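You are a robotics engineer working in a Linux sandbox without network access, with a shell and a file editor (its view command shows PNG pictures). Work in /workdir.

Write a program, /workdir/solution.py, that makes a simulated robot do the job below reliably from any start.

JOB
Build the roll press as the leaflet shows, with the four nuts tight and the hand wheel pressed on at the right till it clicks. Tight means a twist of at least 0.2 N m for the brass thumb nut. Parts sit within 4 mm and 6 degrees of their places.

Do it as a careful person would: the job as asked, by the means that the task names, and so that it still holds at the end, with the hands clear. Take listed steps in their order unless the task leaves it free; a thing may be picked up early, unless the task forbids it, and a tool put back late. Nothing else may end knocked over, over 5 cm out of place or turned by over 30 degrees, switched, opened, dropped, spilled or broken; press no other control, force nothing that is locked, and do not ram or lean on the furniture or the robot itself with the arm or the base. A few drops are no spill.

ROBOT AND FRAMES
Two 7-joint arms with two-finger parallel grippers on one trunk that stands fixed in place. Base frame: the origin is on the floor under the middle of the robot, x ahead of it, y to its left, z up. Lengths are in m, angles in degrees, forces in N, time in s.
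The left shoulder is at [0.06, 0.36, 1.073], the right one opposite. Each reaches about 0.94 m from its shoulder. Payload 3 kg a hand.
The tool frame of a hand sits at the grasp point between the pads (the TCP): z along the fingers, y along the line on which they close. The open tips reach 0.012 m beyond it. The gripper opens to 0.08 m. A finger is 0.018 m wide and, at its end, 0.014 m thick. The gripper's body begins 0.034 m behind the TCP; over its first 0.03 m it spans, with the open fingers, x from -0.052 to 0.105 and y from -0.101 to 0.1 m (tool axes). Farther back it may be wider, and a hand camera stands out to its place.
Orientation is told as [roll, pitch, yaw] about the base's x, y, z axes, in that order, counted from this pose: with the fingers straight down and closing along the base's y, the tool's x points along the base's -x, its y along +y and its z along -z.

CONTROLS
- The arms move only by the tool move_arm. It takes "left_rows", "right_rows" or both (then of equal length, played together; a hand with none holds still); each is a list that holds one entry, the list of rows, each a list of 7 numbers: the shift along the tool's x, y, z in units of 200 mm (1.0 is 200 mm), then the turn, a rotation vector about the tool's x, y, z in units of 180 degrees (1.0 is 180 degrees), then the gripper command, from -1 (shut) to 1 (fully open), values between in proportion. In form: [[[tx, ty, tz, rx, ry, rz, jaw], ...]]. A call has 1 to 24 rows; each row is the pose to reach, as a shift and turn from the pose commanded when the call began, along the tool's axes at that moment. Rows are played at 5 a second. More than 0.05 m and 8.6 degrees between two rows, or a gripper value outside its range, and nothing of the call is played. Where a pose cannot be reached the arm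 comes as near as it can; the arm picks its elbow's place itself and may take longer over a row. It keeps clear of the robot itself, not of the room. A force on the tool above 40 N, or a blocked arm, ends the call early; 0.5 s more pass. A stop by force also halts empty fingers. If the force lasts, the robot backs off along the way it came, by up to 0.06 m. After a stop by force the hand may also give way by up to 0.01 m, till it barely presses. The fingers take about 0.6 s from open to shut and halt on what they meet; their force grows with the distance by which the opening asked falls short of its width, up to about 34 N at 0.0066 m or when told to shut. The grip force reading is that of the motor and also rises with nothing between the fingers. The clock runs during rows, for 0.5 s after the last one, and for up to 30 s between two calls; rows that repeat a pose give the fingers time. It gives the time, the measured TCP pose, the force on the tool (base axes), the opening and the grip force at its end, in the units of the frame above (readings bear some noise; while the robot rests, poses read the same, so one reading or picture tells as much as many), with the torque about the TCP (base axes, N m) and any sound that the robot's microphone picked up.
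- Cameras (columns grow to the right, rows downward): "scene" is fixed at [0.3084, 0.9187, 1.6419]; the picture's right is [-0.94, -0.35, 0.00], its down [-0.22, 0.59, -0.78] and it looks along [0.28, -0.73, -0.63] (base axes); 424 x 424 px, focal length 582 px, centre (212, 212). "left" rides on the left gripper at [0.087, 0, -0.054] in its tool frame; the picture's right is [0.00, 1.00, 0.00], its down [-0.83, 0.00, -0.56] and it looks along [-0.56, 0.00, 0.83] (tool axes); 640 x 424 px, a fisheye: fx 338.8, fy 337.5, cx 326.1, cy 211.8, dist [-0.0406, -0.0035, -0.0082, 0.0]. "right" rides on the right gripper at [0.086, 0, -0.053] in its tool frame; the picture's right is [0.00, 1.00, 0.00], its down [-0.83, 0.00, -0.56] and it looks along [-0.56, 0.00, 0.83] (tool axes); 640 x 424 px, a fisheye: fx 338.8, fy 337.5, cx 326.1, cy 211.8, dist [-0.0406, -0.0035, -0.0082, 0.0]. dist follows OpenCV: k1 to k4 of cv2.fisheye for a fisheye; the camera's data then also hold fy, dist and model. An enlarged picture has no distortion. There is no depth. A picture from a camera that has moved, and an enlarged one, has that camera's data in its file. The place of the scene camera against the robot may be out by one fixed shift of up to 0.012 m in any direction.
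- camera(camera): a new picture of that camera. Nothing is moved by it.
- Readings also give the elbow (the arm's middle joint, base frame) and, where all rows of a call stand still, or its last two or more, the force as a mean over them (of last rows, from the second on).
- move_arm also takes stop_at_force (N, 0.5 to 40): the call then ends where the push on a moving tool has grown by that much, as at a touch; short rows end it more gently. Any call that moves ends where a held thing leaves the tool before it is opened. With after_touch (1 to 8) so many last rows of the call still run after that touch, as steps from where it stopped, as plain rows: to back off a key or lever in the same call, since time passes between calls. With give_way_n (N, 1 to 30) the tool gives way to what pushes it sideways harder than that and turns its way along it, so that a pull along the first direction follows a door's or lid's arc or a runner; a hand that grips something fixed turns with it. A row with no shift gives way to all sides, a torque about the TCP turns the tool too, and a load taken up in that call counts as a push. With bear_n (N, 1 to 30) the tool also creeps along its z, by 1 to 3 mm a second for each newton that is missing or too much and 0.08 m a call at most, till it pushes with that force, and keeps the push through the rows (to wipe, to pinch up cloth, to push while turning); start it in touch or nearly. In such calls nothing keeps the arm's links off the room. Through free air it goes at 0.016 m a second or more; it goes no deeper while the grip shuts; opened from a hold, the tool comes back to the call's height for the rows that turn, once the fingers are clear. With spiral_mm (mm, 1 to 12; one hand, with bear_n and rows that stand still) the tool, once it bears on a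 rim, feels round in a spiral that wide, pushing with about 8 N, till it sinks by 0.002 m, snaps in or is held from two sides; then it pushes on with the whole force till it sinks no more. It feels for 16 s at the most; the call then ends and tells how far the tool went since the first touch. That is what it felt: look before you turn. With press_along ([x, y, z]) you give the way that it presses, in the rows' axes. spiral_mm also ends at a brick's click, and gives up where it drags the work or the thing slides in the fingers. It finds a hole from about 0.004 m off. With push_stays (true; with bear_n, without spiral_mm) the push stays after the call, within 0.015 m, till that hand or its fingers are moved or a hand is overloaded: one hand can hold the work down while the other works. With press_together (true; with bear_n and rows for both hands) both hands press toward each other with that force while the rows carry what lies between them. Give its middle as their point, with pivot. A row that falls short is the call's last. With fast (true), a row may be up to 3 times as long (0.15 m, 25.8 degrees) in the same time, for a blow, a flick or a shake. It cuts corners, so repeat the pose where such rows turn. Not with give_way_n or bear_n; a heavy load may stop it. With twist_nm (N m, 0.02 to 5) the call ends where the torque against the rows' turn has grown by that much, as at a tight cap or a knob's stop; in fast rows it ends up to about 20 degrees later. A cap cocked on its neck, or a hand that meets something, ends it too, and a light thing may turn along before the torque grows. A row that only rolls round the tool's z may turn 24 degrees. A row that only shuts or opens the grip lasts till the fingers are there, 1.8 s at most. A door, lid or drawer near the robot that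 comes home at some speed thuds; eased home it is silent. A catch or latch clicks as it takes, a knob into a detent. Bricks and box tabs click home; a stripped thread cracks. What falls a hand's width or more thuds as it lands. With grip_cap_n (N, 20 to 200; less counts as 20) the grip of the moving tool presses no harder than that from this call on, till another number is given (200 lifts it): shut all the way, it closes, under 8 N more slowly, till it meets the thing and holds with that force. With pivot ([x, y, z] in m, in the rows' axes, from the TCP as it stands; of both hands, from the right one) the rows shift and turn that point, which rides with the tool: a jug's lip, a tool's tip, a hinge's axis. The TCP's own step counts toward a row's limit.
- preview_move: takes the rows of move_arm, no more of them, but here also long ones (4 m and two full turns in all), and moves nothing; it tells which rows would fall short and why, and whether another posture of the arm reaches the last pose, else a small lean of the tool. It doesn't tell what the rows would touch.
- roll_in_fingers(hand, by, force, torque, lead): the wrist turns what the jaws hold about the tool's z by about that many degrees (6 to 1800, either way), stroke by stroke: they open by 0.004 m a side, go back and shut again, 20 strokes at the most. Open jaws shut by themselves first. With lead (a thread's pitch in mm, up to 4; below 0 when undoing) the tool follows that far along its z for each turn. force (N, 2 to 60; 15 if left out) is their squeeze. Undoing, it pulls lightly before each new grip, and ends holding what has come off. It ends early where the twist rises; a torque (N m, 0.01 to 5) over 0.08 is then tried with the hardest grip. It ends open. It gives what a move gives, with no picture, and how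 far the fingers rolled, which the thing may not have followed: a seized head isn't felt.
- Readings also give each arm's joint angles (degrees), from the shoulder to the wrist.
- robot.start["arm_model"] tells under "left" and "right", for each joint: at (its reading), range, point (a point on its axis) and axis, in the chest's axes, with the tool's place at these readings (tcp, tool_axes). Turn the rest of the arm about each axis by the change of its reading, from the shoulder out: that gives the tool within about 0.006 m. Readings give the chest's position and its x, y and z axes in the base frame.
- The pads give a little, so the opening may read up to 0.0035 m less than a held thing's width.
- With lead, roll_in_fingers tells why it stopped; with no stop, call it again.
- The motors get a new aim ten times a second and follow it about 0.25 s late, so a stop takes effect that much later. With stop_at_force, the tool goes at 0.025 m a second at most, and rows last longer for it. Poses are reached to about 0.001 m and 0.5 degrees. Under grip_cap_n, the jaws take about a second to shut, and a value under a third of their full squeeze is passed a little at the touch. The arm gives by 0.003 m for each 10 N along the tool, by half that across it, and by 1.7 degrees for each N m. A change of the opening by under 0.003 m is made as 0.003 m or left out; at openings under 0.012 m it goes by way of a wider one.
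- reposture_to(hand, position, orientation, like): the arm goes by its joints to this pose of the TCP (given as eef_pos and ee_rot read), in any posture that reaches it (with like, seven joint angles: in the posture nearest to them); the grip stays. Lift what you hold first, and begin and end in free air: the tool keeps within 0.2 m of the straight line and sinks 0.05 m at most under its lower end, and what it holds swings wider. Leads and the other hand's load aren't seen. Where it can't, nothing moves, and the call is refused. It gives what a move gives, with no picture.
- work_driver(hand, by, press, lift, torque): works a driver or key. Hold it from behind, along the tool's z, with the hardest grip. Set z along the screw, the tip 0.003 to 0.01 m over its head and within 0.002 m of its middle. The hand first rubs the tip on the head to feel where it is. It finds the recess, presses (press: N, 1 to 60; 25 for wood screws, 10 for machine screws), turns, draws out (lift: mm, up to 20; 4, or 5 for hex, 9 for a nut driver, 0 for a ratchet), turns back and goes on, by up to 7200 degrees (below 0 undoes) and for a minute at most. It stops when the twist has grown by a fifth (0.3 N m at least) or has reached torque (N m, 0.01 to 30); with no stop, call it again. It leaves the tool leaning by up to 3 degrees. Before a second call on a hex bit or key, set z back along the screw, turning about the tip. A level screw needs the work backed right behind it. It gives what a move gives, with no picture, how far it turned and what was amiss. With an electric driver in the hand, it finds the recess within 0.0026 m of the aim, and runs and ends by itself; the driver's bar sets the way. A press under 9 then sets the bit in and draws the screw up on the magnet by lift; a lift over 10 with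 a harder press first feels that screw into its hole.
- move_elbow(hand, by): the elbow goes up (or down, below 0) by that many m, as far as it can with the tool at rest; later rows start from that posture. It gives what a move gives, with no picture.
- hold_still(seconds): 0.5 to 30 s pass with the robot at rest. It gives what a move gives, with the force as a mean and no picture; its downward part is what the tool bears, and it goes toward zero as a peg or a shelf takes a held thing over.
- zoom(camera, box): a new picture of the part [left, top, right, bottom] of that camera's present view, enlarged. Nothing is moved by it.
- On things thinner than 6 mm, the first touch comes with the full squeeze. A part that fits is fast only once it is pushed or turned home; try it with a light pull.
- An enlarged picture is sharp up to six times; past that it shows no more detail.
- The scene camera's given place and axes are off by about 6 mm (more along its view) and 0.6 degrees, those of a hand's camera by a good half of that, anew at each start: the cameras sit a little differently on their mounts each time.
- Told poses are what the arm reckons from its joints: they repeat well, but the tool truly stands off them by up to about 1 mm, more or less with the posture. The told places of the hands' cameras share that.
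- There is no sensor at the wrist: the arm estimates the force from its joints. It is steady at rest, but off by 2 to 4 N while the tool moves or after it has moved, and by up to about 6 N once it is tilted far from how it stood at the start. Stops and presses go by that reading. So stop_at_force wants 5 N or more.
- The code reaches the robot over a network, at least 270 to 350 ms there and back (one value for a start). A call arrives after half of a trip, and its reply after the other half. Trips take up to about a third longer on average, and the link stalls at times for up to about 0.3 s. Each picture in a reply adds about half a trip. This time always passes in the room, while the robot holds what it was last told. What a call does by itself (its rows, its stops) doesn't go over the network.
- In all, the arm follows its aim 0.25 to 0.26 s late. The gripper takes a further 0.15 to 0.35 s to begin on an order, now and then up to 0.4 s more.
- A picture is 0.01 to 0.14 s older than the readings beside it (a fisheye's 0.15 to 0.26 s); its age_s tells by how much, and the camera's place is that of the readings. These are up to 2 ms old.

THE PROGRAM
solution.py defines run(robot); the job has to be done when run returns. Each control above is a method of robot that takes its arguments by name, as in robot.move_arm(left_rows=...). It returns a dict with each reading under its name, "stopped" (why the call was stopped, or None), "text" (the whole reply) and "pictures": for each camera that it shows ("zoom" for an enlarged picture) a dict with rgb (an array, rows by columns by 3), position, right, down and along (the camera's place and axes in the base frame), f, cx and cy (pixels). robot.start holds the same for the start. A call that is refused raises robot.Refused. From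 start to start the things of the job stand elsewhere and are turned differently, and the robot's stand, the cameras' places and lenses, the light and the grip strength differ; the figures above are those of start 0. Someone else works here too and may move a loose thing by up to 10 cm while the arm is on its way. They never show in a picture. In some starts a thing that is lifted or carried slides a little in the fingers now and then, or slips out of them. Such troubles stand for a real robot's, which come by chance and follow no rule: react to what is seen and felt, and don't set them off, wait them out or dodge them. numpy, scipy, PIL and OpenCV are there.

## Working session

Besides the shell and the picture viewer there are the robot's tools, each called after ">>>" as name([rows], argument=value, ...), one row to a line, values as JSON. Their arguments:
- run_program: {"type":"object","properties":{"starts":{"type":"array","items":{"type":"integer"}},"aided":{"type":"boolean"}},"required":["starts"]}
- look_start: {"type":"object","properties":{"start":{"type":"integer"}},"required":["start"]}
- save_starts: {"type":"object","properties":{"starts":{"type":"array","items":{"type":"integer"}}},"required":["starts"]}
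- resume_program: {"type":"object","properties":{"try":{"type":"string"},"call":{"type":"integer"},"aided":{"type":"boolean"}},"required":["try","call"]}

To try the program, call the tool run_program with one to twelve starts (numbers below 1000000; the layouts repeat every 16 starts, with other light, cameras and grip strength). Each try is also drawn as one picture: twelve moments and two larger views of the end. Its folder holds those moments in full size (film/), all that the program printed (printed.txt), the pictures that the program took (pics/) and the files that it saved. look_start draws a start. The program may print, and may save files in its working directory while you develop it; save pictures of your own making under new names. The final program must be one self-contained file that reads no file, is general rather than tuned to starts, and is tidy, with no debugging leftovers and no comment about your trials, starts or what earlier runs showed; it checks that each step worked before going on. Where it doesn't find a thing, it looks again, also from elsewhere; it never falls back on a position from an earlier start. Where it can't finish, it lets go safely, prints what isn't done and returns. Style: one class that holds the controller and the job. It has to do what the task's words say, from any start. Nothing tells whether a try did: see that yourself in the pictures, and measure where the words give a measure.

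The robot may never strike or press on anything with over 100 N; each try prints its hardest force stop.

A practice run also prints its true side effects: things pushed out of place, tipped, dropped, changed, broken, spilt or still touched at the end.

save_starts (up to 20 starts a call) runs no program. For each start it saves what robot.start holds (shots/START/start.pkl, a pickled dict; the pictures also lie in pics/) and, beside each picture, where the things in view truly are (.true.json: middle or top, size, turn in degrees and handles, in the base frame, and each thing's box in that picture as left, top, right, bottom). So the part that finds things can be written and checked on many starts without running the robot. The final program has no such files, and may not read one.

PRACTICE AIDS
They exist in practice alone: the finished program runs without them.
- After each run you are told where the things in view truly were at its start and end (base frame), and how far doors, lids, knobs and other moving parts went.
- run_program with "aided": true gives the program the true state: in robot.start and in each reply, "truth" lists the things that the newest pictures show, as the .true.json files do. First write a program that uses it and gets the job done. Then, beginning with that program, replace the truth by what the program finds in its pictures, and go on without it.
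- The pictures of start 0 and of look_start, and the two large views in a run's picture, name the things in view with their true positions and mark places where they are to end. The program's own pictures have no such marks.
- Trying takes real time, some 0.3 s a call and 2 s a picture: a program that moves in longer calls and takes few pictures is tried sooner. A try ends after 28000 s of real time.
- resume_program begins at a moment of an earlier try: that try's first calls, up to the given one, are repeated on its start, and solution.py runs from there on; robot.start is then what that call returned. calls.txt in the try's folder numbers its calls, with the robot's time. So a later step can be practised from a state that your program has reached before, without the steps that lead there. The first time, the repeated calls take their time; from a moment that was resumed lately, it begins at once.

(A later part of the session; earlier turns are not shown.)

```bash
cd /workdir && cat dev/kit.py dev/arm.py
```

```text
# ---------------------------------------------------------------- the kit, in mm; a part's frame sits at its middle

DOWN = pose(axes=np.diag([-1.0, 1.0, -1.0]))
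POST_TIP = 130 * MM
BASE_HEIGHT = 40 * MM
SLOTS = np.array([[-33, 0, 21], [33, 0, 21]]) * MM
PLAIN, DARK, LIGHT, GOLD, RED, BLUE, YELLOW, FLOOR, GLARE, HIDDEN = range(10)


def ring(middle, axis, diameter):
    return circle(np.array(middle) * MM, axis, diameter * MM / 2, 1.5 * MM)


def spins(axis, step=15):
    return [turn(angle * axis) for angle in range(0, 360, step)]


def grip(tool, width, cost, play=8):
    """A way to hold a part: the tool's pose in the part's frame, and the opening with which to come and go."""
    return Record(tool=tool, width=width * MM, cost=cost, opening=min(width + 2 * play, 80) * MM)


def top_grips(height, width):
    """Grips from above on an upright part."""
    return [grip(pose([0, 0, (height + lift) * MM]) @ DOWN @ turn(pitch * Y), width, 2 * lift)
            for pitch in range(-40, 41, 5) for lift in (0, 3)]


def all_round_grips(facing, width, backs, cost, middle=0.0):
    """Grips from every side that close along one line."""
    return [grip(pose(middle * MM * Z) @ facing @ spin @ pose(-back * MM * Z), width, cost + back)
            for spin in spins(Y, 10) for back in backs]


def kind(thing, colours, same, rests, grips):
    """A kind of part: how much each colour speaks for it, the turns that leave it the same, its grips, and its
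    poses at rest on a table, each with the yaw after which it looks the same again. The first is upright."""
    points = skin(thing.solids)
    rests = [(pose(-carry(turn(rest), points)[:, 2].min() * Z) @ turn(rest), period) for rest, period in rests]
    weights = np.array([colours.get(colour, -1.0) for colour in range(HIDDEN)] + [0.0], np.float32)
    return Record(shape=thing, weights=weights, points=points, same=np.array(same), rests=rests, grips=grips,
                           tools=np.array([np.array(same) @ hold.tool for hold in grips]))


def tipping(kind, frame):
    """By how many degrees a part of a kind is tipped from upright."""
    return np.degrees(np.arccos((frame @ kind.same)[:, 2, 2].max().round(3)))


def block_kind(height, grooved, colours):
    holes = [ring([x, 0, side * height / 2], 2, 10.5) for x in (-27, 27) for side in (-1, 1)]
    grooves = [rod([0, 0, side * height / 2], 1, 13, 20) for side in grooved]
    same, rests = spins(Z, 180), [(0 * X, 180), (90 * X, 360), (90 * Y, 360), (180 * X, 180)]
    if len(grooved) == 2:
        same, rests = same + [spin @ turn(180 * X) for spin in same], [(rest, 180) for rest, _ in rests[:3]]
    grips = (top_grips(height / 2 - 8, 20) + all_round_grips(DOWN, 20, (4, 10, 24), 50)
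             + all_round_grips(turn(90 * X), height, (8, 24), 50) + all_round_grips(turn(90 * Z), 76, (4, 10), 100))
    return kind(shape([box([0, 0, 0], [76, 20, height], 0.7)], grooves, holes), colours, same, rests, grips)


def round_kind(solids, marks, colours, grips):
    same, rests = spins(Z), [(0 * X, 1), (90 * X, 360), (180 * X, 1)]
    if len(solids) == 1:
        same, rests = same + [spin @ turn(180 * X) for spin in same], [(0 * X, 1), (90 * X, 180)]
    return kind(shape(solids, marks=marks), colours, same, rests, grips)


def roll_kind(journals, period):
    same = [spin @ end for spin in spins(Y, 2) for end in spins(Z, period)]
    grips = [grip(turn(side * Z) @ DOWN @ nudge([along, 0, -back, 0, pitch, 0]), 34, 3 * back + along / 2, play)
             for side in range(-90, period - 90, 180) for along in (0, 9) for pitch in range(-20, 21, 10)
             for back, play in ((2, 5), (6, 3.5))]
    return kind(shape([rod([0, 0, 0], 1, 34, 80, 1.0), *journals]), {LIGHT: 1, GLARE: 1, DARK: 0.6, PLAIN: 0.1, YELLOW: 0.1},
                same, [(0 * X, period)], grips)


KINDS = {
    "saddle": block_kind(28, [1], {DARK: 1, PLAIN: -0.5}),
    "middle": block_kind(35, [-1, 1], {GOLD: 1, GLARE: 0.7, DARK: 0}),
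    "cap": block_kind(25, [-1], {LIGHT: 1, GLARE: 1, DARK: 0.5, PLAIN: -0.2}),
    "short roll": roll_kind([rod([0, 0, 0], 1, 11.7, 127, 0.8)], 180),
    "long roll": roll_kind([rod([0, -3.2, 0], 1, 11.7, 133.4, 0.8), rod([0, -78, 0], 1, 8, 17, 0.6)], 360),
    "spring": round_kind([rod([0, 0, 0], 2, 18, 25)], [ring([0, 0, z], 2, 9.2) for z in (-12.5, 12.5)],
                         {RED: 1, GLARE: 0.4, LIGHT: 0, DARK: 0},
                         top_grips(5.5, 18) + all_round_grips(DOWN, 18, (4, 10), 50)),
    "nut": round_kind([rod([0, 0, 2.5], 2, 25.7, 11), rod([0, 0, -5.5], 2, 15.5, 5)],
                      [ring([0, 0, z], 2, 8.7) for z in (-8, 8)], {GOLD: 1, GLARE: 0.9, LIGHT: 0, DARK: 0},
                      top_grips(6.5, 25.7) + all_round_grips(DOWN, 25.7, (4, 8), 50, 2.5)),
    "wheel": round_kind([rod([0, 0, 9], 2, 51.3, 14), rod([0, 0, -7], 2, 23.7, 18)], [ring([0, 0, 16], 2, 22.1)],
                        {DARK: 1, GLARE: 0.5, LIGHT: 0.5, PLAIN: 0}, top_grips(9, 51.3)
                        + all_round_grips(DOWN, 51.3, (0, 6), 50, 9)),
    "cradle": kind(shape([box([0, 0, 0], [130, 120, 4])], step=2.5), {GOLD: 1, GLARE: 0.3, LIGHT: 0.3, DARK: 0, PLAIN: -0.2},
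                   [np.eye(4)], [(0 * X, 90)], []),
}

POSTS = [np.array([x, y, 0]) * MM for x in (-27, 27) for y in (-51.7, 51.7)]
LABEL = np.array([[-57.1, -30, 0], [-43.8, -30, 0], [-43.8, 30, 0], [-57.1, 30, 0]]) * MM
BASE = shape([box([0, 0, -20.35], [119.3, 169.2, 40.7], 4.3)]
             + [rod(post / MM + 62.3 * Z, 2, 7.75, 136, 0.95) for post in POSTS],
             marks=[line(a, b, 2.5 * MM) for a, b in zip(LABEL, np.roll(LABEL, 1, 0))], step=2.5)
POST_POINTS = np.array([post + (POST_TIP - drop * MM) * Z for post in POSTS for drop in (2, 25, 50, 80)])
BASE_POINTS = np.vstack([skin(BASE.solids[:1], 8 * MM), skin(BASE.solids[1:], 6 * MM)])


def one_grip(name, hold):
    """A kind of part for which one grip alone comes into question, if one is given."""
    kind = KINDS[name]
    return Record(**{**vars(kind), "grips": [hold], "tools": (kind.same @ hold.tool)[None]}) if hold else kind


def nearest(frames, frame):
    """Of several poses, the one that is turned least from a given one."""
    return frames[(frames[:, :3, :3] * frame[:3, :3]).sum((1, 2)).argmax()]


def steps():
    """The leaflet's steps in their order: each part's kind and its pose on the base."""
    def pair(name, height):
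        return [(name, pose([0, post[1], height * MM])) for post in POSTS[:2]]

    def four(name, height):
        return [(name, pose(post + height * MM * Z)) for post in POSTS[::-1]]

    return [pair("saddle", 14), [("short roll", pose(27.5 * MM * Z))], pair("middle", 45.5),
            [("long roll", pose(62.5 * MM * Z))], pair("cap", 75.5), four("spring", 100.5), four("nut", 128),
            [("wheel", pose([0, -86 * MM, 62.5 * MM]) @ turn(90 * X))]]


# ---------------------------------------------------------------- the arms

SIDES = {"left": 1, "right": -1}
SHOULDERS = {hand: np.array([0.06, side * 0.36, 1.073]) for hand, side in SIDES.items()}
PALM = [box([0, 0, -64], [44, 204, 60]), box([0, 0, -85], [60, 130, 50]), box([-40, 0, -72.5], [24, 40, 39]),
        box([52.5, 0, -86.5], [55, 14, 43]), box([89.5, 0, -64.5], [35, 30, 35]), box([0, 50, -130], [66, 90, 44]),
        rod([0, 0, -195], 2, 90, 190)]
WRIST = [rod([0, 38, 0], 1, 104, 176), box([44, 0, -5], [88, 90, 110])]
FOREARM = [box([0, 88, -95], [80, 60, 150]), rod([0, 0, -270], 2, 120, 220)]


@functools.lru_cache(64)
def gripper(opening):
    """The solids of a hand in the tool's frame."""
    links = (7.25, 1.5, [18, 14.5, 21]), (14.5, -15.5, [20, 15, 13]), (20.5, -29, [22, 13, 14])
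    return [box([0, side * (opening / MM / 2 + out), z], size) for side in (-1, 1) for out, z, size in links] + PALM


def gripper_cover(opening):
    """What of a hand blocks the view of its own camera."""
    links = (9, 1.5, [20, 18, 23]), (22, -28, [26, 30, 40])
    return shape([box([0, side * (opening / MM / 2 + out), z], size) for side in (-1, 1) for out, z, size in links]
                 + [box([0, 0, -47], [46, 204, 26])])


def tool_pose(at, yaw=0.0, lean=(0.0, 0.0)):
    """A tool pose from its yaw and the rotation vector (x, y) that leans it."""
    return pose(at) @ turn([*lean, 0]) @ turn(yaw * Z) @ DOWN


def dot(a, b):
    return (a * b).sum(-1)


def spare_reach(hand, tools):
    """How much farther the arm could stretch at these tool poses."""
    flange = tools[..., :3, 3] - 0.207 * tools[..., :3, 2] - SHOULDERS[hand]
    along = dot(flange, tools[..., :3, 2])
    return 0.7193 - np.hypot(along, np.sqrt(dot(flange, flange) - along ** 2) - 0.088)


def within_reach(hand, tool, spare):
    """The tool pose, drawn toward the shoulder as far as is needed to spare some reach."""
    tool = tool.copy()
    while spare_reach(hand, tool) < spare:
        tool[:3, 3] += 2 * MM * unit(SHOULDERS[hand] - tool[:3, 3] + 0.207 * tool[:3, 2])
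    return tool


def viewpoints(hand, base):
    """Tool poses from which a hand's camera sees the base from different sides."""
    side = SIDES[hand]
    views = (((-0.04, 0.03, 0.19), 0, (0, 0)), ((-0.06, -0.03, 0.2), 55, (0, 0)), ((-0.09, 0.0, 0.2), -10, (0, -25)),
             ((-0.02, 0.11, 0.22), -90, (-25, -10)), ((-0.02, 0.07, 0.2), -90, (0, 0)),
             ((-0.07, 0.05, 0.22), -100, (15, -30)))
    return [within_reach(hand, tool_pose(base[:3, 3] + np.array(offset) * [1, side, 1], side * yaw,
                                         (side * lean[0], lean[1])), 0.015) for offset, yaw, lean in views]


def forearm_of(hand, tools):
    """The wrist's place and the forearm's direction at these tool poses, when the elbow is up."""
    axis = tools[..., :3, 2]
    flange = tools[..., :3, 3] - 0.207 * axis - SHOULDERS[hand]
    forearm = unit(flange * [1, 1, 0])
    for _ in range(2):
        wrist = flange - 0.088 * unit(forearm - dot(forearm, axis)[..., None] * axis)
        span = np.linalg.norm(wrist, axis=-1)
        sag = np.arccos(np.clip((span ** 2 + 0.3928 ** 2 - 0.3266 ** 2) / (2 * 0.3928 * span), -1, 1)) + 0.21
        pitch = (np.arcsin(wrist[..., 2] / span) - sag)[..., None]
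        forearm = np.cos(pitch) * unit(wrist * [1, 1, 0]) + np.sin(pitch) * Z
    return wrist + SHOULDERS[hand], forearm


def wrist_angles(hand, tools):
    """The wrist's bend, and its roll from the middle of its range."""
    _, forearm = forearm_of(hand, tools)
    roll = np.degrees(np.arctan2(-dot(forearm, tools[..., :3, 1]), -dot(forearm, tools[..., :3, 0])))
    return np.degrees(np.arccos(np.clip(dot(forearm, tools[..., :3, 2]), -1, 1))), wrap(roll + 45 * SIDES[hand])


def limbs(hand, tools, opening):
    """Hand, wrist and forearm at tool poses: the solids of each, with their frames. The arms are mirror images."""
    wrist, forearm = forearm_of(hand, tools)
    across = unit(np.cross(tools[..., :3, 2], forearm))
    frames = [tools.copy(), tools.copy(), tools.copy()]
    for frame, along in zip(frames[1:], (tools[..., :3, 2], forearm)):
        frame[..., :3, :] = np.stack([np.cross(across, along), across, along, wrist], -1)
    return [(solids, frame * [1, SIDES[hand], 1, 1]) for solids, frame in zip((gripper(opening), WRIST, FOREARM), frames)]


def tool_numbers(hand, tool):
    """Place, yaw (as the wrist gets there) and lean of a tool pose."""
    axis = np.cross(-Z, tool[:3, 2])
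    lean = unit(axis) * np.degrees(np.arctan2(np.linalg.norm(axis), -tool[2, 2]))
    rough = heading(tool[:3, 3] - SHOULDERS[hand]) - 45 * SIDES[hand] + wrist_angles(hand, tool)[1]
    yaw = rough + wrap(heading((turn(-lean) @ tool @ DOWN)[:3, 0]) - rough)
    return np.array([*tool[:3, 3], yaw, *lean[:2]])


def between(start, end, step):
    """The tool's numbers from after the start up to the end, in steps that a row may take."""
    change = end - start
    count = int(max(np.linalg.norm(change[:3]) / step, (abs(change[3]) + np.linalg.norm(change[4:])) / 7.5)) + 1
    return np.linspace(start, end, count + 1)[1:]


def pose_of(numbers):
    return tool_pose(numbers[:3], numbers[3], numbers[4:])


def awkwardness(hand, tools):
    """A cost for tool poses that lean, stretch the arm, straighten the wrist or roll it far."""
    spare, (bend, roll) = spare_reach(hand, tools) / MM, wrist_angles(hand, tools)
    lean = np.degrees(np.arccos(np.clip(-tools[..., 2, 2], -1, 1)))
    return (0.4 * lean + np.maximum(25 - spare, 0) + 1.5 * np.maximum(30 - bend, 0) + 0.02 * np.abs(roll)
            + 0.7 * np.maximum(np.abs(roll) - 120, 0) + 10 * np.maximum(np.abs(roll) - 147, 0))


def strain(hand, tools):
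    """How awkward tool poses are for an arm; inf where it cannot take them."""
    able = (spare_reach(hand, tools) > 2 * MM) & (np.abs(wrist_angles(hand, tools)[1]) < 152) & (tools[..., 2, 2] < 0.09)
    return np.where(able, awkwardness(hand, tools), np.inf)


def lowest(bodies):
    """The height of the lowest point of bodies, which are solids with their frame or frames."""
    return np.min([frames[..., 2, 3] + frames[..., 2, :3] @ solid.middle - np.abs(frames[..., 2, :3]) @ solid.half
                   for solids, frames in bodies for solid in solids], 0)


def least_gaps(bodies, points):
    """The room between bodies and a few points, for many frames at once."""
    gaps = []
    for solids, frames in bodies:
        local = (points - frames[:, None, :3, 3]) @ frames[:, :3, :3]
        gaps += [gap_to(solid, local).min(1) for solid in solids]
    return np.min(gaps, 0)


def clearances(bodies, points, way, lengths):
    """The room between bodies and points, as the bodies go each of the lengths along a way."""
    room = np.full(len(lengths), 0.02)
    for solids, frame in bodies:
        local, step = carry(inv(frame), points), frame[:3, :3].T @ way
        for solid in solids:
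            middle, half = solid.middle + step * lengths[-1] / 2, solid.half + np.abs(step) * lengths[-1] / 2
            near = local[(np.abs(local - middle) < half + 0.01).all(1)]
            if len(near):
                room = np.minimum(room, gap_to(solid, near - lengths[:, None, None] * step).min(1))
    return room


def height_over(bodies, points, margin):
    """How far bodies must rise to pass over all points."""
    rise = 0.0
    for solids, frame in bodies:
        for solid in solids:
            middle, half = carry(frame, solid.middle), np.abs(frame[:3, :3]) @ solid.half + margin
            under = points[(np.abs(points[:, :2] - middle[:2]) < half[:2]).all(1)]
            down = np.where(np.abs(frame[2, :3]) < 1e-6, 1e-6, -frame[2, :3])
            ends = [(solid.middle + side * (solid.half + margin) - carry(inv(frame), under)) / down for side in (-1, 1)]
            enters, leaves = np.minimum(*ends).max(1), np.maximum(*ends).min(1)
            rise = max(rise, leaves[enters < leaves].max(initial=0))
    return rise


# ---------------------------------------------------------------- choosing grips

APPROACH = 65 * MM
STAND_OFF = 16 * MM
GRAZE = -3 * MM


class Station:
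    """All the ways in which a hand can hold a part at one pose. Their room is checked only when asked for."""

    def __init__(self, hand, kind, frame, extra, check):
        self.hand, self.kind, self.frame, self.check = hand, kind, frame, check
        self.tools = frame @ kind.tools
        self.costs = strain(hand, self.tools)
        for hold, tools, costs in zip(kind.grips, self.tools, self.costs):
            able = np.isfinite(costs)
            if able.any():
                costs[able] += extra(hold, tools[able])
        self.least = self.costs.min(1)
        self.known = {}

    def best(self, number):
        """The cheapest tool pose for one grip, with its cost and what the check found."""
        if number not in self.known:
            best = Record(cost=np.inf)
            for way in np.argsort(self.costs[number])[:30]:
                if self.costs[number, way] >= best.cost:
                    break
                tool = self.tools[number, way]
                penalty, detail = self.check(self.kind.grips[number], tool)
                if self.costs[number, way] + penalty < best.cost:
                    best = Record(cost=self.costs[number, way] + penalty, tool=tool, detail=detail,
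                                  frame=self.frame @ self.kind.same[way])
            self.known[number] = best
        return self.known[number]

    def close_to(self, tool):
        """The cheapest tool pose for the first grip among those that are turned little from a given one."""
        cosines = ((self.tools[..., :3, :3] * tool[:3, :3]).sum((-1, -2)) - 1) / 2
        angles = np.degrees(np.arccos(np.clip(cosines, -1, 1)))
        self.costs += np.where(angles < 35, angles, np.inf)
        return self.best(0)


def grip_bounds(source, target):
    return source.least + target.least + [hold.cost for hold in source.kind.grips]


def cheapest_move(source, target, ceiling=np.inf):
    """The best grip with which one hand takes a part from one station to another, if any costs under the ceiling."""
    bounds, best = grip_bounds(source, target), None
    for number in np.argsort(bounds)[:40]:
        hold = source.kind.grips[number]
        if bounds[number] >= ceiling:
            break
        if source.best(number).cost < ceiling:
            cost = hold.cost + source.best(number).cost + target.best(number).cost
            if cost < ceiling:
                ceiling = cost
                best = Record(cost=cost, hand=source.hand, grip=hold, pick=source.best(number),
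                                       place=target.best(number))
    return best


def crowding(room):
    """The cost of having little room."""
    return 3 * max(6 - room / MM, 0) + 20 * max(1 - room / MM, 0)
```

```bash
cd /workdir && cat dev/hook.py dev/r_quick.py dev/r_full.py dev/sm.py dev/ed.py dev/ev.py dev/build.py
```

```text
# ================================================================ dev only
import pickle, time, sys, traceback
np.set_printoptions(suppress=True, precision=2, linewidth=250)


class Counter:
    def __init__(s, robot):
        s._r = robot; s.truth = None; s.n = 0; s.start = robot.start; s.Refused = robot.Refused

    def __getattr__(s, k):
        f = getattr(s._r, k)
        def g(**kw):
            s.n += 1
            r = f(**kw)
            s.truth = r.get("truth") if k in ("camera", "zoom") else None
            return r
        return g


def nums(hand, t):
    n = tool_numbers(hand, t); return " ".join(f"{v*1000:.1f}" for v in n[:3]) + " " + " ".join(f"{v:.0f}" for v in n[3:])


def ptxt(p):
    return f"{p.name[:4]}/{p.rest}({p.pose[0,3]*1000:.0f},{p.pose[1,3]*1000:.0f},{heading(p.pose[:3,0]):.0f}) s{p.share:.2f} f{p.fill:.2f}"


import types, io


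class Pick(pickle.Pickler):
    def reducer_override(s, o):
        return (types.SimpleNamespace, (), o.__dict__) if type(o).__name__ == "Record" else NotImplemented


def back(o, memo):
    if isinstance(o, types.SimpleNamespace):
        if id(o) not in memo:
            memo[id(o)] = r = Record(); r.__dict__.update({k: back(v, memo) for k, v in o.__dict__.items()})
        return memo[id(o)]
    if isinstance(o, (list, tuple)): return type(o)(back(v, memo) for v in o)
    if isinstance(o, dict): return {k: back(v, memo) for k, v in o.items()}
    return o


class Dev(PressBuilder):
    def __init__(s, robot):
        s.logf = open("log.txt", "w"); s.npic = 0; s.t0 = time.time()
        super().__init__(Counter(robot))

    def log(s, *a):
        print(*a, file=s.logf, flush=True)

    def tell(s, text):
        s.log("!!", text)

    def order(s, hand, control, /, **kw):
        before = s.aim[hand]
        r = super().order(hand, control, **kw)
        f = sys._getframe(1); names = []
        while f and len(names) < 3:
            if f.f_code.co_name not in ("play", "move", "shift", "order"): names.append(f.f_code.co_name)
            f = f.f_back
        err = ""
        if control == "move_arm":
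            row = np.array(kw[hand + "_rows"][0][-1]); want = before @ pose(row[:3] * 0.2) @ turn(row[3:6] * 180)
            err = f"e{(s.tool(hand) - want)[:3, 3] * 1000} {np.linalg.norm(turn_of(inv(want) @ s.tool(hand))):.1f}"
        extra = {k: v for k, v in r.items() if k not in STD and not k.startswith("stopped in") and "joints allow" not in k and "mean force" not in k and "stops so far" not in k}
        s.log(f"  #{s.robot.n} t{r['t']} {hand[0]} {names[0]}<{names[1]} {nums(hand, s.tool(hand))} {err} F{np.array(r[hand+'_contact_force'])} w{s.width(hand)*1000:.1f} q{np.round(r[hand+'_joint angles']).astype(int)}", (r["stopped"] or "")[:110], extra or "")
        return r

    def picture(s, hand, of=None):
        v = super().picture(hand, of)
        s.npic += 1
        why = sys._getframe(1).f_code.co_name
        d = {k: x for k, x in v.__dict__.items() if k not in ("lab", "rgb", "edges")}
        d.update(png=cv2.imencode(".png", v.rgb[:, :, ::-1])[1], base=s.base.get(hand), built=list(s.built), table=s.table, why=why,
                 held=s.held[hand] and (s.held[hand].name, s.held[hand].pose), mount=s.mount[hand], truth=s.robot.truth)
        pickle.dump(d, open(f"p{s.npic:03d}_{why}.pkl", "wb"))
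        s.log(f"  #{s.robot.n} pic {s.npic} {why}")
        return v

    def note_parts(s, view, around=None):
        t = time.process_time(); old = list(s.loose)
        super().note_parts(view, around)
        s.log(f"  saw[{time.process_time()-t:.1f}s]", "; ".join(ptxt(p) for p in s.loose if p.fresh), "| n", len(old), "->", len(s.loose))

    def calibrate(s, hand, guess):
        b = super().calibrate(hand, guess)
        s.log("cal", hand, "guess", guess[:3, 3] * 1000, "base", b[:3, 3] * 1000, round(heading(b[:3, 0]), 2), "fix", s.fix[hand][:3, 3] * 1000, turn_of(s.fix[hand]))
        return b

    def plan(s, name, goals):
        t = time.process_time(); m = super().plan(name, goals)
        s.log(f" plan[{time.process_time()-t:.1f}s] {name}", m and f"{m.hand} c{m.cost:.0f} w{m.grip.width*1000:.0f} pick {nums(m.hand, m.pick.tool)} -> {'TABLE' if m.goal is None else 'press'} {nums(m.hand, m.place.tool)}")
        return m

    def check_hold(s, hand):
        old = s.held[hand].pose
        r = super().check_hold(hand)
        d = s.held[hand].pose @ inv(old)
        s.log("  hold", s.held[hand].name, d[:3, 3] * 1000, turn_of(d), f"s{s.held[hand].share:.2f}")
        return r

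    def seen_at(s, view, name, goal):
        r = super().seen_at(view, name, goal); s.log("  seen", name, round(r[0], 2), round(r[1] * 1000, 1)); return r

    def snapshot(s, tag):
        d = {k: v for k, v in s.__dict__.items() if k not in ("robot", "logf", "read", "lens")}
        d["lens"] = {h: Record(**{k: x for k, x in v.__dict__.items() if k not in ("lab", "rgb", "edges")}) for h, v in s.lens.items()}
        Pick(open(f"state_{s.robot.n:04d}_{tag}.pkl", "wb")).dump(d)

    def fit_one(s, name, goals):
        s.log(f"== {name} #{s.robot.n} t{s.read['t']} real{time.time()-s.t0:.0f}"); s.snapshot(name[:4])
        return super().fit_one(name, goals)

    def tighten(s, goal):
        s.log(f"== tighten #{s.robot.n} t{s.read['t']} real{time.time()-s.t0:.0f}"); s.snapshot("tight")
        if sum(n == "nut" for n, _ in s.built) > s.NUTS: return
        return super().tighten(goal)

    NUTS = 4
    PROBE = False

    def shift(s, hand, by, **kw):
        if s.PROBE and sys._getframe(1).f_code.co_name == "spin_nut":
            jaw = s.jaw[hand]; s.set_jaws(hand, 0, rows=4); T = []; t0 = s.tool(hand)
            for k in range(12):
                r = PressBuilder.order(s, hand, "move_arm", **{hand + "_rows": [[[0, 0, 0, 0, 0, (0.25 if k else 0) / 180, -1]] * 3]})
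                T.append((round(turn_of(inv(t0) @ s.tool(hand))[2], 1), r[hand + "_wrist_torque"][2], r.get("heard", "")))
                if abs(T[-1][1] - T[0][1]) > 0.55: break
            s.log("  probe", r[hand + "_grasp_force"], " ".join(f"{a}:{b}{c}" for a, b, c in T)); s.set_jaws(hand, jaw, rows=4)
        return super().shift(hand, by, **kw)


STD = {'stopped', 'text', 't', 'chest position', 'chest axes', 'pictures', 'truth'} | {h + k for h in SIDES for k in ('_eef_pos', '_ee_rot', '_contact_force', '_wrist_torque', '_grip_width', '_grasp_force', '_joint angles', '_elbow')}


def run(robot):
    d = Dev(robot); d.NUTS = 1; d.PROBE = True
    try:
        d.build()
    except Exception:
        d.log(traceback.format_exc()); print("error")
    d.log(f"END t{d.read['t']} real{time.time()-d.t0:.0f}")


def run(robot):
    d = Dev(robot)
    try:
        d.build()
    except Exception:
        d.log(traceback.format_exc()); print("error")
    d.log(f"END t{d.read['t']} real{time.time()-d.t0:.0f}")
import sys,re
# compact summary of a log: python3 dev/sm.py [-v] runs/...
v='-v' in sys.argv
for run in [a for a in sys.argv[1:] if a!='-v']:
    L=open(run+'/log.txt').read().split('\n'); out=[]; cur=None
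    for l in L:
        s=l.strip()
        if s.startswith('=='):
            m=s.split(); cur=[f'{m[1][:4]}{[x for x in m if x[0]=="#"][0]}'],[]; out.append(cur); cur[0].append('')
        elif cur is None:
            if s.startswith('!!') or 'Error' in s: print(run,s[:150])
        elif s.startswith('plan'):
            m=re.match(r'plan\[.*?\] (.*?) (left|right) c(\d+) w(\d+) pick (\S+) (\S+) (\S+) (\S+) (\S+) (\S+) -> (\w+) (\S+) (\S+) (\S+) (\S+) (\S+) (\S+)',s)
            if m:
                g=m.groups(); h=lambda a,b:round((float(a)**2+float(b)**2)**.5)
                cur[0][1]=f'{g[1][0]}c{g[2]} l{h(g[8],g[9])}>{h(g[15],g[16])}'+('T' if g[10]=='TABLE' else '')
                if g[10]=='TABLE': cur[1].append('TABLE')
            else: cur[1].append('noplan')
        elif s.startswith('!!'): cur[1].append(s[2:90])
        elif s.startswith('seen') and v: cur[0].append(re.sub(r'\s+',' ',s.split(None,2)[2] if 'roll' not in s else s.split(None,3)[3]))
        elif s.startswith('hold') and v: cur[0].append('h'+re.sub(r'\s+',' ',s[s.index('['):]))
        elif 'Error' in s or s.startswith('END'): cur[1].append(s[:120])
        elif s.startswith('#') and ('stopped in' in s or 'out of reach' in s or 'heard' in s or 'left the tool' in s):
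            m=s.split(); what='heard '+s.split("'heard': ")[1][:20] if 'heard' in s else 'reach' if 'out of reach' in s else 'stop'
            cur[1].append(f'{m[0]}{m[3].split("<")[0]}:{what}')
    print(run[5:]+':',(' | ' if not v else '\n  ').join(' '.join(a+b) for a,b in out if v or b or (a[1] and int(re.search(r'c(\d+)',a[1]).group(1))>70)))
def sub(path, old, new, count=1):
    s=open(path).read(); assert old in s, (path, old[:60]); open(path,'w').write(s.replace(old,new,count))
def between(path, a, b, new):
    s=open(path).read(); i=s.index(a); j=s.index(b,i) if b else len(s); open(path,'w').write(s[:i]+new+s[j:])
M,H,A,K,S,G=('/workdir/dev/%s.py'%n for n in ('main','hook','arm','kit','see','geo'))
from types import SimpleNamespace
import sys,pickle,glob,os,time
sys.path.insert(0,'/workdir/dev')
src=''.join(open(f'/workdir/dev/{p}.py').read() for p in ['geo','kit','see','arm','main'])
exec(compile(src,'sol','exec'))
np.set_printoptions(suppress=True,precision=2,linewidth=220)
from off import tile
PAL=np.array([[150,150,150],[20,20,20],[255,255,255],[30,140,200],[0,0,230],[230,80,0],[0,240,240],[120,120,0],[255,200,255],[60,0,60]],np.uint8)
def pic(path):
    d=pickle.load(open(path,'rb')); v=SimpleNamespace(**d)
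    v.rgb=cv2.imdecode(v.png,1)[:,:,::-1].copy(); v.lab=cv2.cvtColor(v.rgb.astype(np.float32)/255,cv2.COLOR_RGB2Lab); v.path=path; v.edges=edge_maps(v.lab)
    return v
def state(run,which=0):
    f=sorted(glob.glob(f'{run}/state_*.pkl'))[which]
    b=PressBuilder.__new__(PressBuilder); b.__dict__.update(back(pickle.load(open(f,'rb')),{})); return b
def pics(run,pat='*'):
    out=[pic(p) for p in sorted(glob.glob(f'{run}/p[0-9]*_{pat}.pkl'))]
    return out
def draw(view,items,scale=1,crop=None,names=None,covers=()):
    im=cv2.resize(view.rgb[:,:,::-1],None,fx=scale,fy=scale,interpolation=cv2.INTER_CUBIC); allp=[]
    for k,(thing,frame) in enumerate(items):
        _,px,_=lay_edges(view,thing,inv(view.eye)@frame,covers); allp.append(px)
        for p in px: cv2.circle(im,tuple(np.round(((p+0.5)*scale-0.5)*16).astype(int)),8,(0,255,0),-1,cv2.LINE_AA,4)
        if names and len(px): cv2.putText(im,names[k],tuple((px.max(0)*scale).astype(int)),0,0.45,(255,0,255),1,cv2.LINE_AA)
    if crop:
        p=np.vstack(allp)*scale; lo=np.maximum(p.min(0)-crop,0).astype(int); hi=(p.max(0)+crop).astype(int); im=im[lo[1]:hi[1],lo[0]:hi[0]]
    return im
def labim(l): return PAL[l][::-1,::-1].copy()
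KIND={'black saddle block':'saddle','bronze middle block':'middle','silver cap block':'cap','red die spring':'spring','brass thumb nut':'nut','short steel roll':'short roll','long drive roll':'long roll','black hand wheel':'wheel'}

def back(o, memo):
    if isinstance(o, SimpleNamespace):
        if id(o) not in memo:
            memo[id(o)] = r = Record(); r.__dict__.update({k: back(v, memo) for k, v in o.__dict__.items()})
        return memo[id(o)]
    if isinstance(o, (list, tuple)): return type(o)(back(v, memo) for v in o)
    if isinstance(o, dict): return {k: back(v, memo) for k, v in o.items()}
    return o
import sys
parts=['geo','kit','see','arm','main']+sys.argv[1:]
open('/workdir/solution.py','w').write(''.join(open(f'/workdir/dev/{p}.py').read() for p in parts))
```

```bash
cd /workdir && sed -n 300,313p dev/main.py; cat dev/see.py
```

```text
            bodies, hovers = limbs(hand, tools, hold.opening), pose(APPROACH * Z) @ tools
            able = (lowest(bodies) > self.table + 2 * MM) & (spare_reach(hand, hovers) > 2 * MM)
            able[able] = least_gaps([(solids, frames[able]) for solids, frames in bodies], posts) > 3 * MM
            away = np.linalg.norm((hovers - self.aim[hand])[:, :3], axis=(1, 2))
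            return np.where(able, self.shun(hand, tools) + 8 * np.minimum(away, 0.4) + away, np.inf)

        def check(hold, tool):
            if clearances([(PALM, tool)], own, Z, np.zeros(1))[0] < 3 * MM:
                return np.inf, None
            room = clearances(limbs(hand, tool, hold.opening), points, Z, np.linspace(0, APPROACH, 6)).min()
            return crowding(room) if room > GRAZE else np.inf, None

        return Station(hand, kind, frame, extra, check)



# ---------------------------------------------------------------- finding things on the table

CELL = 2 * MM
PROOF = 0.52
CELLS = np.stack(np.meshgrid(np.arange(0.44, 1.12, CELL), np.arange(-0.9, 0.9, CELL), indexing="ij"), -1)


def cells_at(height):
    return np.dstack([CELLS, np.full(CELLS.shape[:2], height)])


def cast(eye, points, height):
    """Where the rays from the eye through points meet a level plane."""
    return eye + (points - eye) * ((eye[2] - height) / np.maximum(eye[2] - points[..., 2:], 1e-3))


def paint(image, spots, value=1):
    """Fills the convex hull of spots given as (column, row)."""
    hull = cv2.convexHull(np.round(np.clip(spots, -2000, 2000) * 8).astype(np.int32))
    cv2.fillConvexPoly(image, hull, value, shift=3)


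def swell(mask, cells):
    return cv2.dilate(mask.astype(np.uint8), cv2.getStructuringElement(cv2.MORPH_ELLIPSE, (2 * cells + 1,) * 2)) > 0


def patches(mask, least, most=np.inf):
    """The solid patches of a mask whose area, in square mm, lies between two bounds."""
    mask = cv2.morphologyEx(mask.astype(np.uint8), cv2.MORPH_OPEN, np.ones((3, 3), np.uint8))
    count, numbers, stats, _ = cv2.connectedComponentsWithStats(swell(mask, 1).astype(np.uint8))
    return [numbers == n for n in range(1, count) if least < stats[n, cv2.CC_STAT_AREA] * (CELL / MM) ** 2 < most]


def label_table(view, height, covers, bench):
    """The colour class that a picture shows at each cell of the table's plane."""
    hidden = np.zeros(view.rgb.shape[:2], np.uint8)
    for thing, frame in covers:
        for points in thing.hulls:
            paint(hidden, to_pixels(view, carry(inv(view.eye) @ frame, points)))
    points = carry(inv(view.eye), cells_at(height))
    pixels = to_pixels(view, points)
    seen = (in_picture(view, pixels) & (unit(points)[..., 2] > 0.55)
            & (np.linalg.norm(CELLS - view.eye[:2, 3], axis=-1) < 1.8 * (view.eye[2, 3] - height))
            & (sample(swell(hidden, 3).astype(np.uint8), pixels) == 0))
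    rgb = sample(cv2.GaussianBlur(view.rgb.astype(np.float32), (0, 0), 0.7), pixels)
    log = np.log(rgb + 4)
    tone = np.dstack([log.mean(2), log[..., 0] - log[..., 1], log[..., 1] - log[..., 2]])
    grey = seen & bench & (np.abs(tone[..., 1]) < 0.17) & (np.abs(tone[..., 2] - 0.12) < 0.2)
    if grey.sum() < 100:
        return np.full(seen.shape, HIDDEN, np.uint8)
    typical = table = np.median(tone[grey], 0)
    likely = seen * np.exp(-((tone[..., 1] - typical[1]) / 0.065) ** 2)
    coarse = np.s_[::5, ::5]
    for slack in (0.35, 0.2, 0.15):
        misfit = ((tone - table)[coarse] / [slack, 0.1, 0.1]) ** 2
        weight = (likely[coarse] * np.exp(-misfit.sum(2)))[..., None]
        smooth = cv2.GaussianBlur(np.dstack([weight * tone[coarse], weight]), (0, 0), 2.5)
        table = cv2.resize((smooth[..., :3] + 0.01 * typical) / (smooth[..., 3:] + 0.01), seen.shape[::-1])
    bright, red, warm = np.moveaxis(tone - table, -1, 0)
    tests = {HIDDEN: ~seen, RED: (red > 0.3) & (warm < 0.6 * red), BLUE: warm < -0.45, FLOOR: red < -0.22,
             GOLD: (warm > 0.22) & (red > -0.05), GLARE: rgb[..., 0] > 245, DARK: bright < -0.25, LIGHT: bright > 0.22}
    return np.select(list(tests.values()), list(tests), PLAIN).astype(np.uint8)


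def outline(thing, frame, eye, height, size):
    """The cells that a thing hides from the eye, in a square centred on the cell behind its middle."""
    image = np.zeros((size, size), np.uint8)
    centre = cast(eye, frame[:3, 3], height)
    for points in thing.hulls:
        paint(image, (cast(eye, carry(frame, points), height) - centre)[:, 1::-1] / CELL + size // 2)
    return image


def cell_of(points):
    return np.round((points[..., :2] - CELLS[0, 0]) / CELL).astype(int)


def window(image, cell, size, outside):
    """The square of an image that is centred on a cell."""
    shift = np.float32([[1, 0, size // 2 - cell[1]], [0, 1, size // 2 - cell[0]]])
    return cv2.warpAffine(image, shift, (size, size), flags=cv2.INTER_NEAREST, borderValue=outside)


def hides(thing, frame, eye, height):
    """The cells that a thing hides from the eye."""
    image = np.zeros(CELLS.shape[:2], np.uint8)
    for points in thing.hulls:
        paint(image, (cast(eye, carry(frame, points), height)[:, :2] - CELLS[0, 0])[:, ::-1] / CELL)
    return image > 0


def lying(name, rest, frame, slack=6):
    """A part on the table: its kind, its way of resting, its pose, and by how many steps that may be off."""
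    return Record(name=name, rest=rest, pose=frame, slack=slack, fresh=False, proof=0, range=np.inf)


def resting(kind, frame):
    """Which of its ways of resting a part has at a pose, and the pose in the terms of that way."""
    frames = frame @ kind.same
    levels = np.array([frames[:, 2, :3] @ rest[2, :3] for rest, _ in kind.rests])
    rest, way = np.unravel_index(levels.argmax(), levels.shape)
    return rest, frames[way]


def match_outline(name, labels, blob, eye, height):
    """For each way that a kind can lie, the pose whose outline best covers its colours near a blob."""
    kind, spots = KINDS[name], np.argwhere(blob)
    cell = np.round((spots.min(0) + spots.max(0)) / 2).astype(int)
    size = 2 * int(np.linalg.norm(kind.points, axis=1).max() * 1.4 / CELL + 4) + 1
    slack = max(np.ptp(spots, axis=0).max() // 2 - size // 5, 6)
    wide = size + 2 * slack
    worth = kind.weights[window(labels, cell, wide, HIDDEN)]
    worth = np.where(swell(window(blob.astype(np.uint8), cell, wide, 0), 3), worth, np.minimum(worth, 0))

    def behind(shift, rest):
        spot = np.array([*(CELLS[tuple(cell)] + shift * CELL), height])
        return pose(cast(eye, spot, height + rest[2, 3]) - rest[:3, 3])

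    def trial(rest, yaw):
        image = outline(kind.shape, behind(0, rest) @ turn(yaw * Z) @ rest, eye, height, size)
        gains = cv2.matchTemplate(worth, image.astype(np.float32), cv2.TM_CCORR)
        return gains.max() * (CELL / MM) ** 2, yaw, *np.unravel_index(gains.argmax(), gains.shape)

    found = []
    for number, (rest, period) in enumerate(kind.rests):
        best = max(trial(rest, yaw) for yaw in range(0, min(period, 180), 18))
        if period > 1:
            best = max(best, trial(rest, best[1] - 6), trial(rest, best[1] + 6))
        gain, yaw, *shift = best
        found += [(gain, lying(name, number, behind(np.array(shift) - slack, rest) @ turn((yaw + half) * Z) @ rest))
                  for half in range(0, period, 180)]
    return found


def guesses_at(blob, labels, eye, height):
    """Parts that a blob may show: those whose outlines fit it best, and round ones under its bright spots."""
    colours = np.bincount(labels[blob], minlength=HIDDEN + 1) * (CELL / MM) ** 2
    ranked = sorted((entry for name, kind in KINDS.items()
                     if name not in ("long roll", "cradle") and colours @ (kind.weights > 0.5) > 100
                     for entry in match_outline(name, labels, blob, eye, height)),
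                    key=lambda entry: -entry[0] * (1.5 if entry[1].rest == 0 else 1))
    guesses = [guess for gain, guess in ranked[:7] if gain > 0.5 * ranked[0][0]]
    for spot in patches(blob & np.isin(labels, (LIGHT, GLARE, RED)), 120, 1000):
        middle = np.array([*CELLS[spot].mean(0), height])
        for name in ("spring", "nut", "wheel"):
            half = KINDS[name].rests[0][0][2, 3]
            guesses.append(lying(name, 0, pose(cast(eye, middle, height + 2 * half) - half * Z)))
    return guesses


def slide(frame, numbers):
    """A pose moved by x, y, z in mm and turned about the vertical by degrees."""
    return pose(frame[:3, 3] + np.asarray(numbers[:3]) * MM, turn(numbers[3] * Z)[:3, :3] @ frame[:3, :3])


def in_camera(view, covers):
    return [(thing, inv(view.eye) @ frame) for thing, frame in covers]


def refine(guess, view, labels, height, covers):
    """A part with its edges fitted to a picture, and with how well edges and colours bear it out."""
    kind, eye = KINDS[guess.name], view.eye[:3, 3]
    term = view, kind.shape, lambda numbers: inv(view.eye) @ slide(guess.pose, numbers), in_camera(view, covers)
    ticks = 1.25 * np.arange(-guess.slack, guess.slack + 1)
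    numbers, hits = best_fit(term, [ticks, ticks, [0], 2 * ticks if kind.rests[guess.rest][1] > 1 else [0]],
                             [9, 9, 0.01, 15])
    part = lying(guess.name, guess.rest, slide(guess.pose, numbers), guess.slack)
    part.cells, part.range = hides(kind.shape, part.pose, eye, height), np.linalg.norm(part.pose[:3, 3] - eye)
    inside = np.append(labels[part.cells], HIDDEN)
    around = np.append(labels[swell(part.cells, 5) & ~swell(part.cells, 2)], HIDDEN)
    part.whole = (np.concatenate([inside, around]) != HIDDEN).mean()
    part.free = np.isin(around, (PLAIN, YELLOW, HIDDEN)).mean()
    part.share, part.fill = hits.mean(), kind.weights[inside].mean()
    part.proof = part.share + 0.3 * part.fill + 0.4 * (part.free - 1) - 0.15 * (part.rest > 0)
    part.merit = (part.proof - 0.4) * len(hits) + 0.1 * part.fill * len(inside)
    return part


def name_roll(part, view, labels, height):
    """Tells the long roll from the short one, and which way it lies, by looking for its stub at both ends."""
    patch = np.stack(np.meshgrid(np.arange(-9, 10), np.arange(-83, -71, 2), 0), -1)[:, :, 0] * MM
    contrasts = []
    for end in spins(Z, 180):
        points = carry(part.pose @ end, patch)
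        pixels = to_pixels(view, carry(inv(view.eye), points))
        cells = np.clip(cell_of(cast(view.eye[:3, 3], points, height)), 0, np.array(labels.shape) - 1)
        across = sample(view.lab, pixels).mean(0)
        contrast = np.minimum(*(np.linalg.norm(across[6:13] - flank.mean(0), axis=1) for flank in (across[:3], across[-3:])))
        contrasts.append(contrast.max() if (labels[cells[..., 0], cells[..., 1]] != HIDDEN).all() else np.nan)
    if any(contrast > 15 for contrast in contrasts):
        part.name, part.pose = "long roll", part.pose @ spins(Z, 180)[np.nanargmax(contrasts)]
    elif all(contrast < 3 for contrast in contrasts):
        part.name = "short roll"


def find_parts(view, labels, height, covers, bounds, hints):
    """The loose parts that a picture shows among the cells of a mask. Hints are parts as they may well lie."""
    found, taken = [], np.zeros(labels.shape, bool)
    trials = [refine(hint, view, labels, height, covers) for hint in hints]
    sure = [part for part in trials if part.proof > (0.65 if "roll" in part.name else 0.9)]
    fresh = bounds
    for _ in range(3):
        settled = np.any([taken] + [swell(part.cells, 3) for part in sure], 0)
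        for blob in patches(~np.isin(labels, (PLAIN, YELLOW, BLUE, FLOOR, HIDDEN)) & ~settled, 150, 20000):
            if bounds[blob].mean() > 0.5 and fresh[blob].any():
                trials += [refine(guess, view, labels, height, covers)
                           for guess in guesses_at(blob, labels, view.eye[:3, 3], height)]
        before = taken
        for part in sorted(trials, key=lambda part: -part.merit):
            if part.proof > PROOF and part.whole > 0.5 and taken[part.cells].mean() < 0.4:
                found.append(part)
                taken = taken | swell(part.cells, 3)
        labels, fresh = np.where(taken & (labels != HIDDEN), PLAIN, labels), swell(taken & ~before, 2)
    for part in found:
        if "roll" in part.name:
            name_roll(part, view, labels, height)
    return [part for part in found if part.whole > 0.85]


def find_cradle(view, labels, height, covers, bench):
    """The pose of the rolls' cradle, if a picture shows all of it."""
    for blob in patches(swell((labels == GOLD) & bench, 8), 12000):
        _, guess = match_outline("cradle", labels, blob, view.eye[:3, 3], height)[0]
        trials = [refine(lying("cradle", 0, guess.pose @ turn(yaw * Z)), view, labels, height, covers)
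                  for yaw in (0, 90)]
        best = max(trials, key=lambda trial: trial.share)
        if best.share > 0.45 and best.fill > 0.45 and best.whole > 0.9:
            return best.pose
    return None


def overlap(one, other):
    points = carry(inv(one.pose) @ other.pose, KINDS[other.name].points)
    solids = KINDS[one.name].shape.solids
    return min(gap_to(solid, points).min() for solid in solids) < -MM or np.linalg.norm(points.mean(0)) < 0.012


def map_bench(labelled, height, base):
    """The cells on which parts may lie, and points on the leaflet that leans back behind the base."""
    seen = np.sum([labels != HIDDEN for labels in labelled], 0)
    other = np.sum([~np.isin(labels, (PLAIN, HIDDEN)) for labels in labelled], 0)
    x, y = CELLS[:, 0, 0], CELLS[0, :, 1]
    off = other.sum(1) > 0.6 * seen.sum(1)
    front = x[off & (x < base[0] - 0.1)].max(initial=x[0])
    rows = (x > front) & (x < front + 0.38)
    off = other[rows].sum(0) > 0.75 * seen[rows].sum(0)
    sides = y[off & (y < base[1] - 0.2)].max(initial=y[0]), y[off & (y > base[1] + 0.2)].min(initial=y[-1])
    bench = (x > front)[:, None] & (y > sides[0]) & (y < sides[1])
    behind = bench & np.any([labels == LIGHT for labels in labelled], 0) & (CELLS[..., 0] > base[0] + 0.1)
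    wall = [np.zeros((0, 3))]
    for sheet in patches(behind, 9000):
        sheet = np.maximum.accumulate(sheet, 0)
        bench &= ~sheet
        foot = np.array([[*CELLS[sheet[:, n].argmax(), n], height] for n in np.flatnonzero(sheet.any(0))[::6]])
        wall += [foot + [0.5 * up, 0, up] for up in np.arange(0, 0.3, 0.015)]
    return bench & (np.hypot(CELLS[..., 0], np.abs(CELLS[..., 1]) - 0.36) < 1.04), np.vstack(wall)
```

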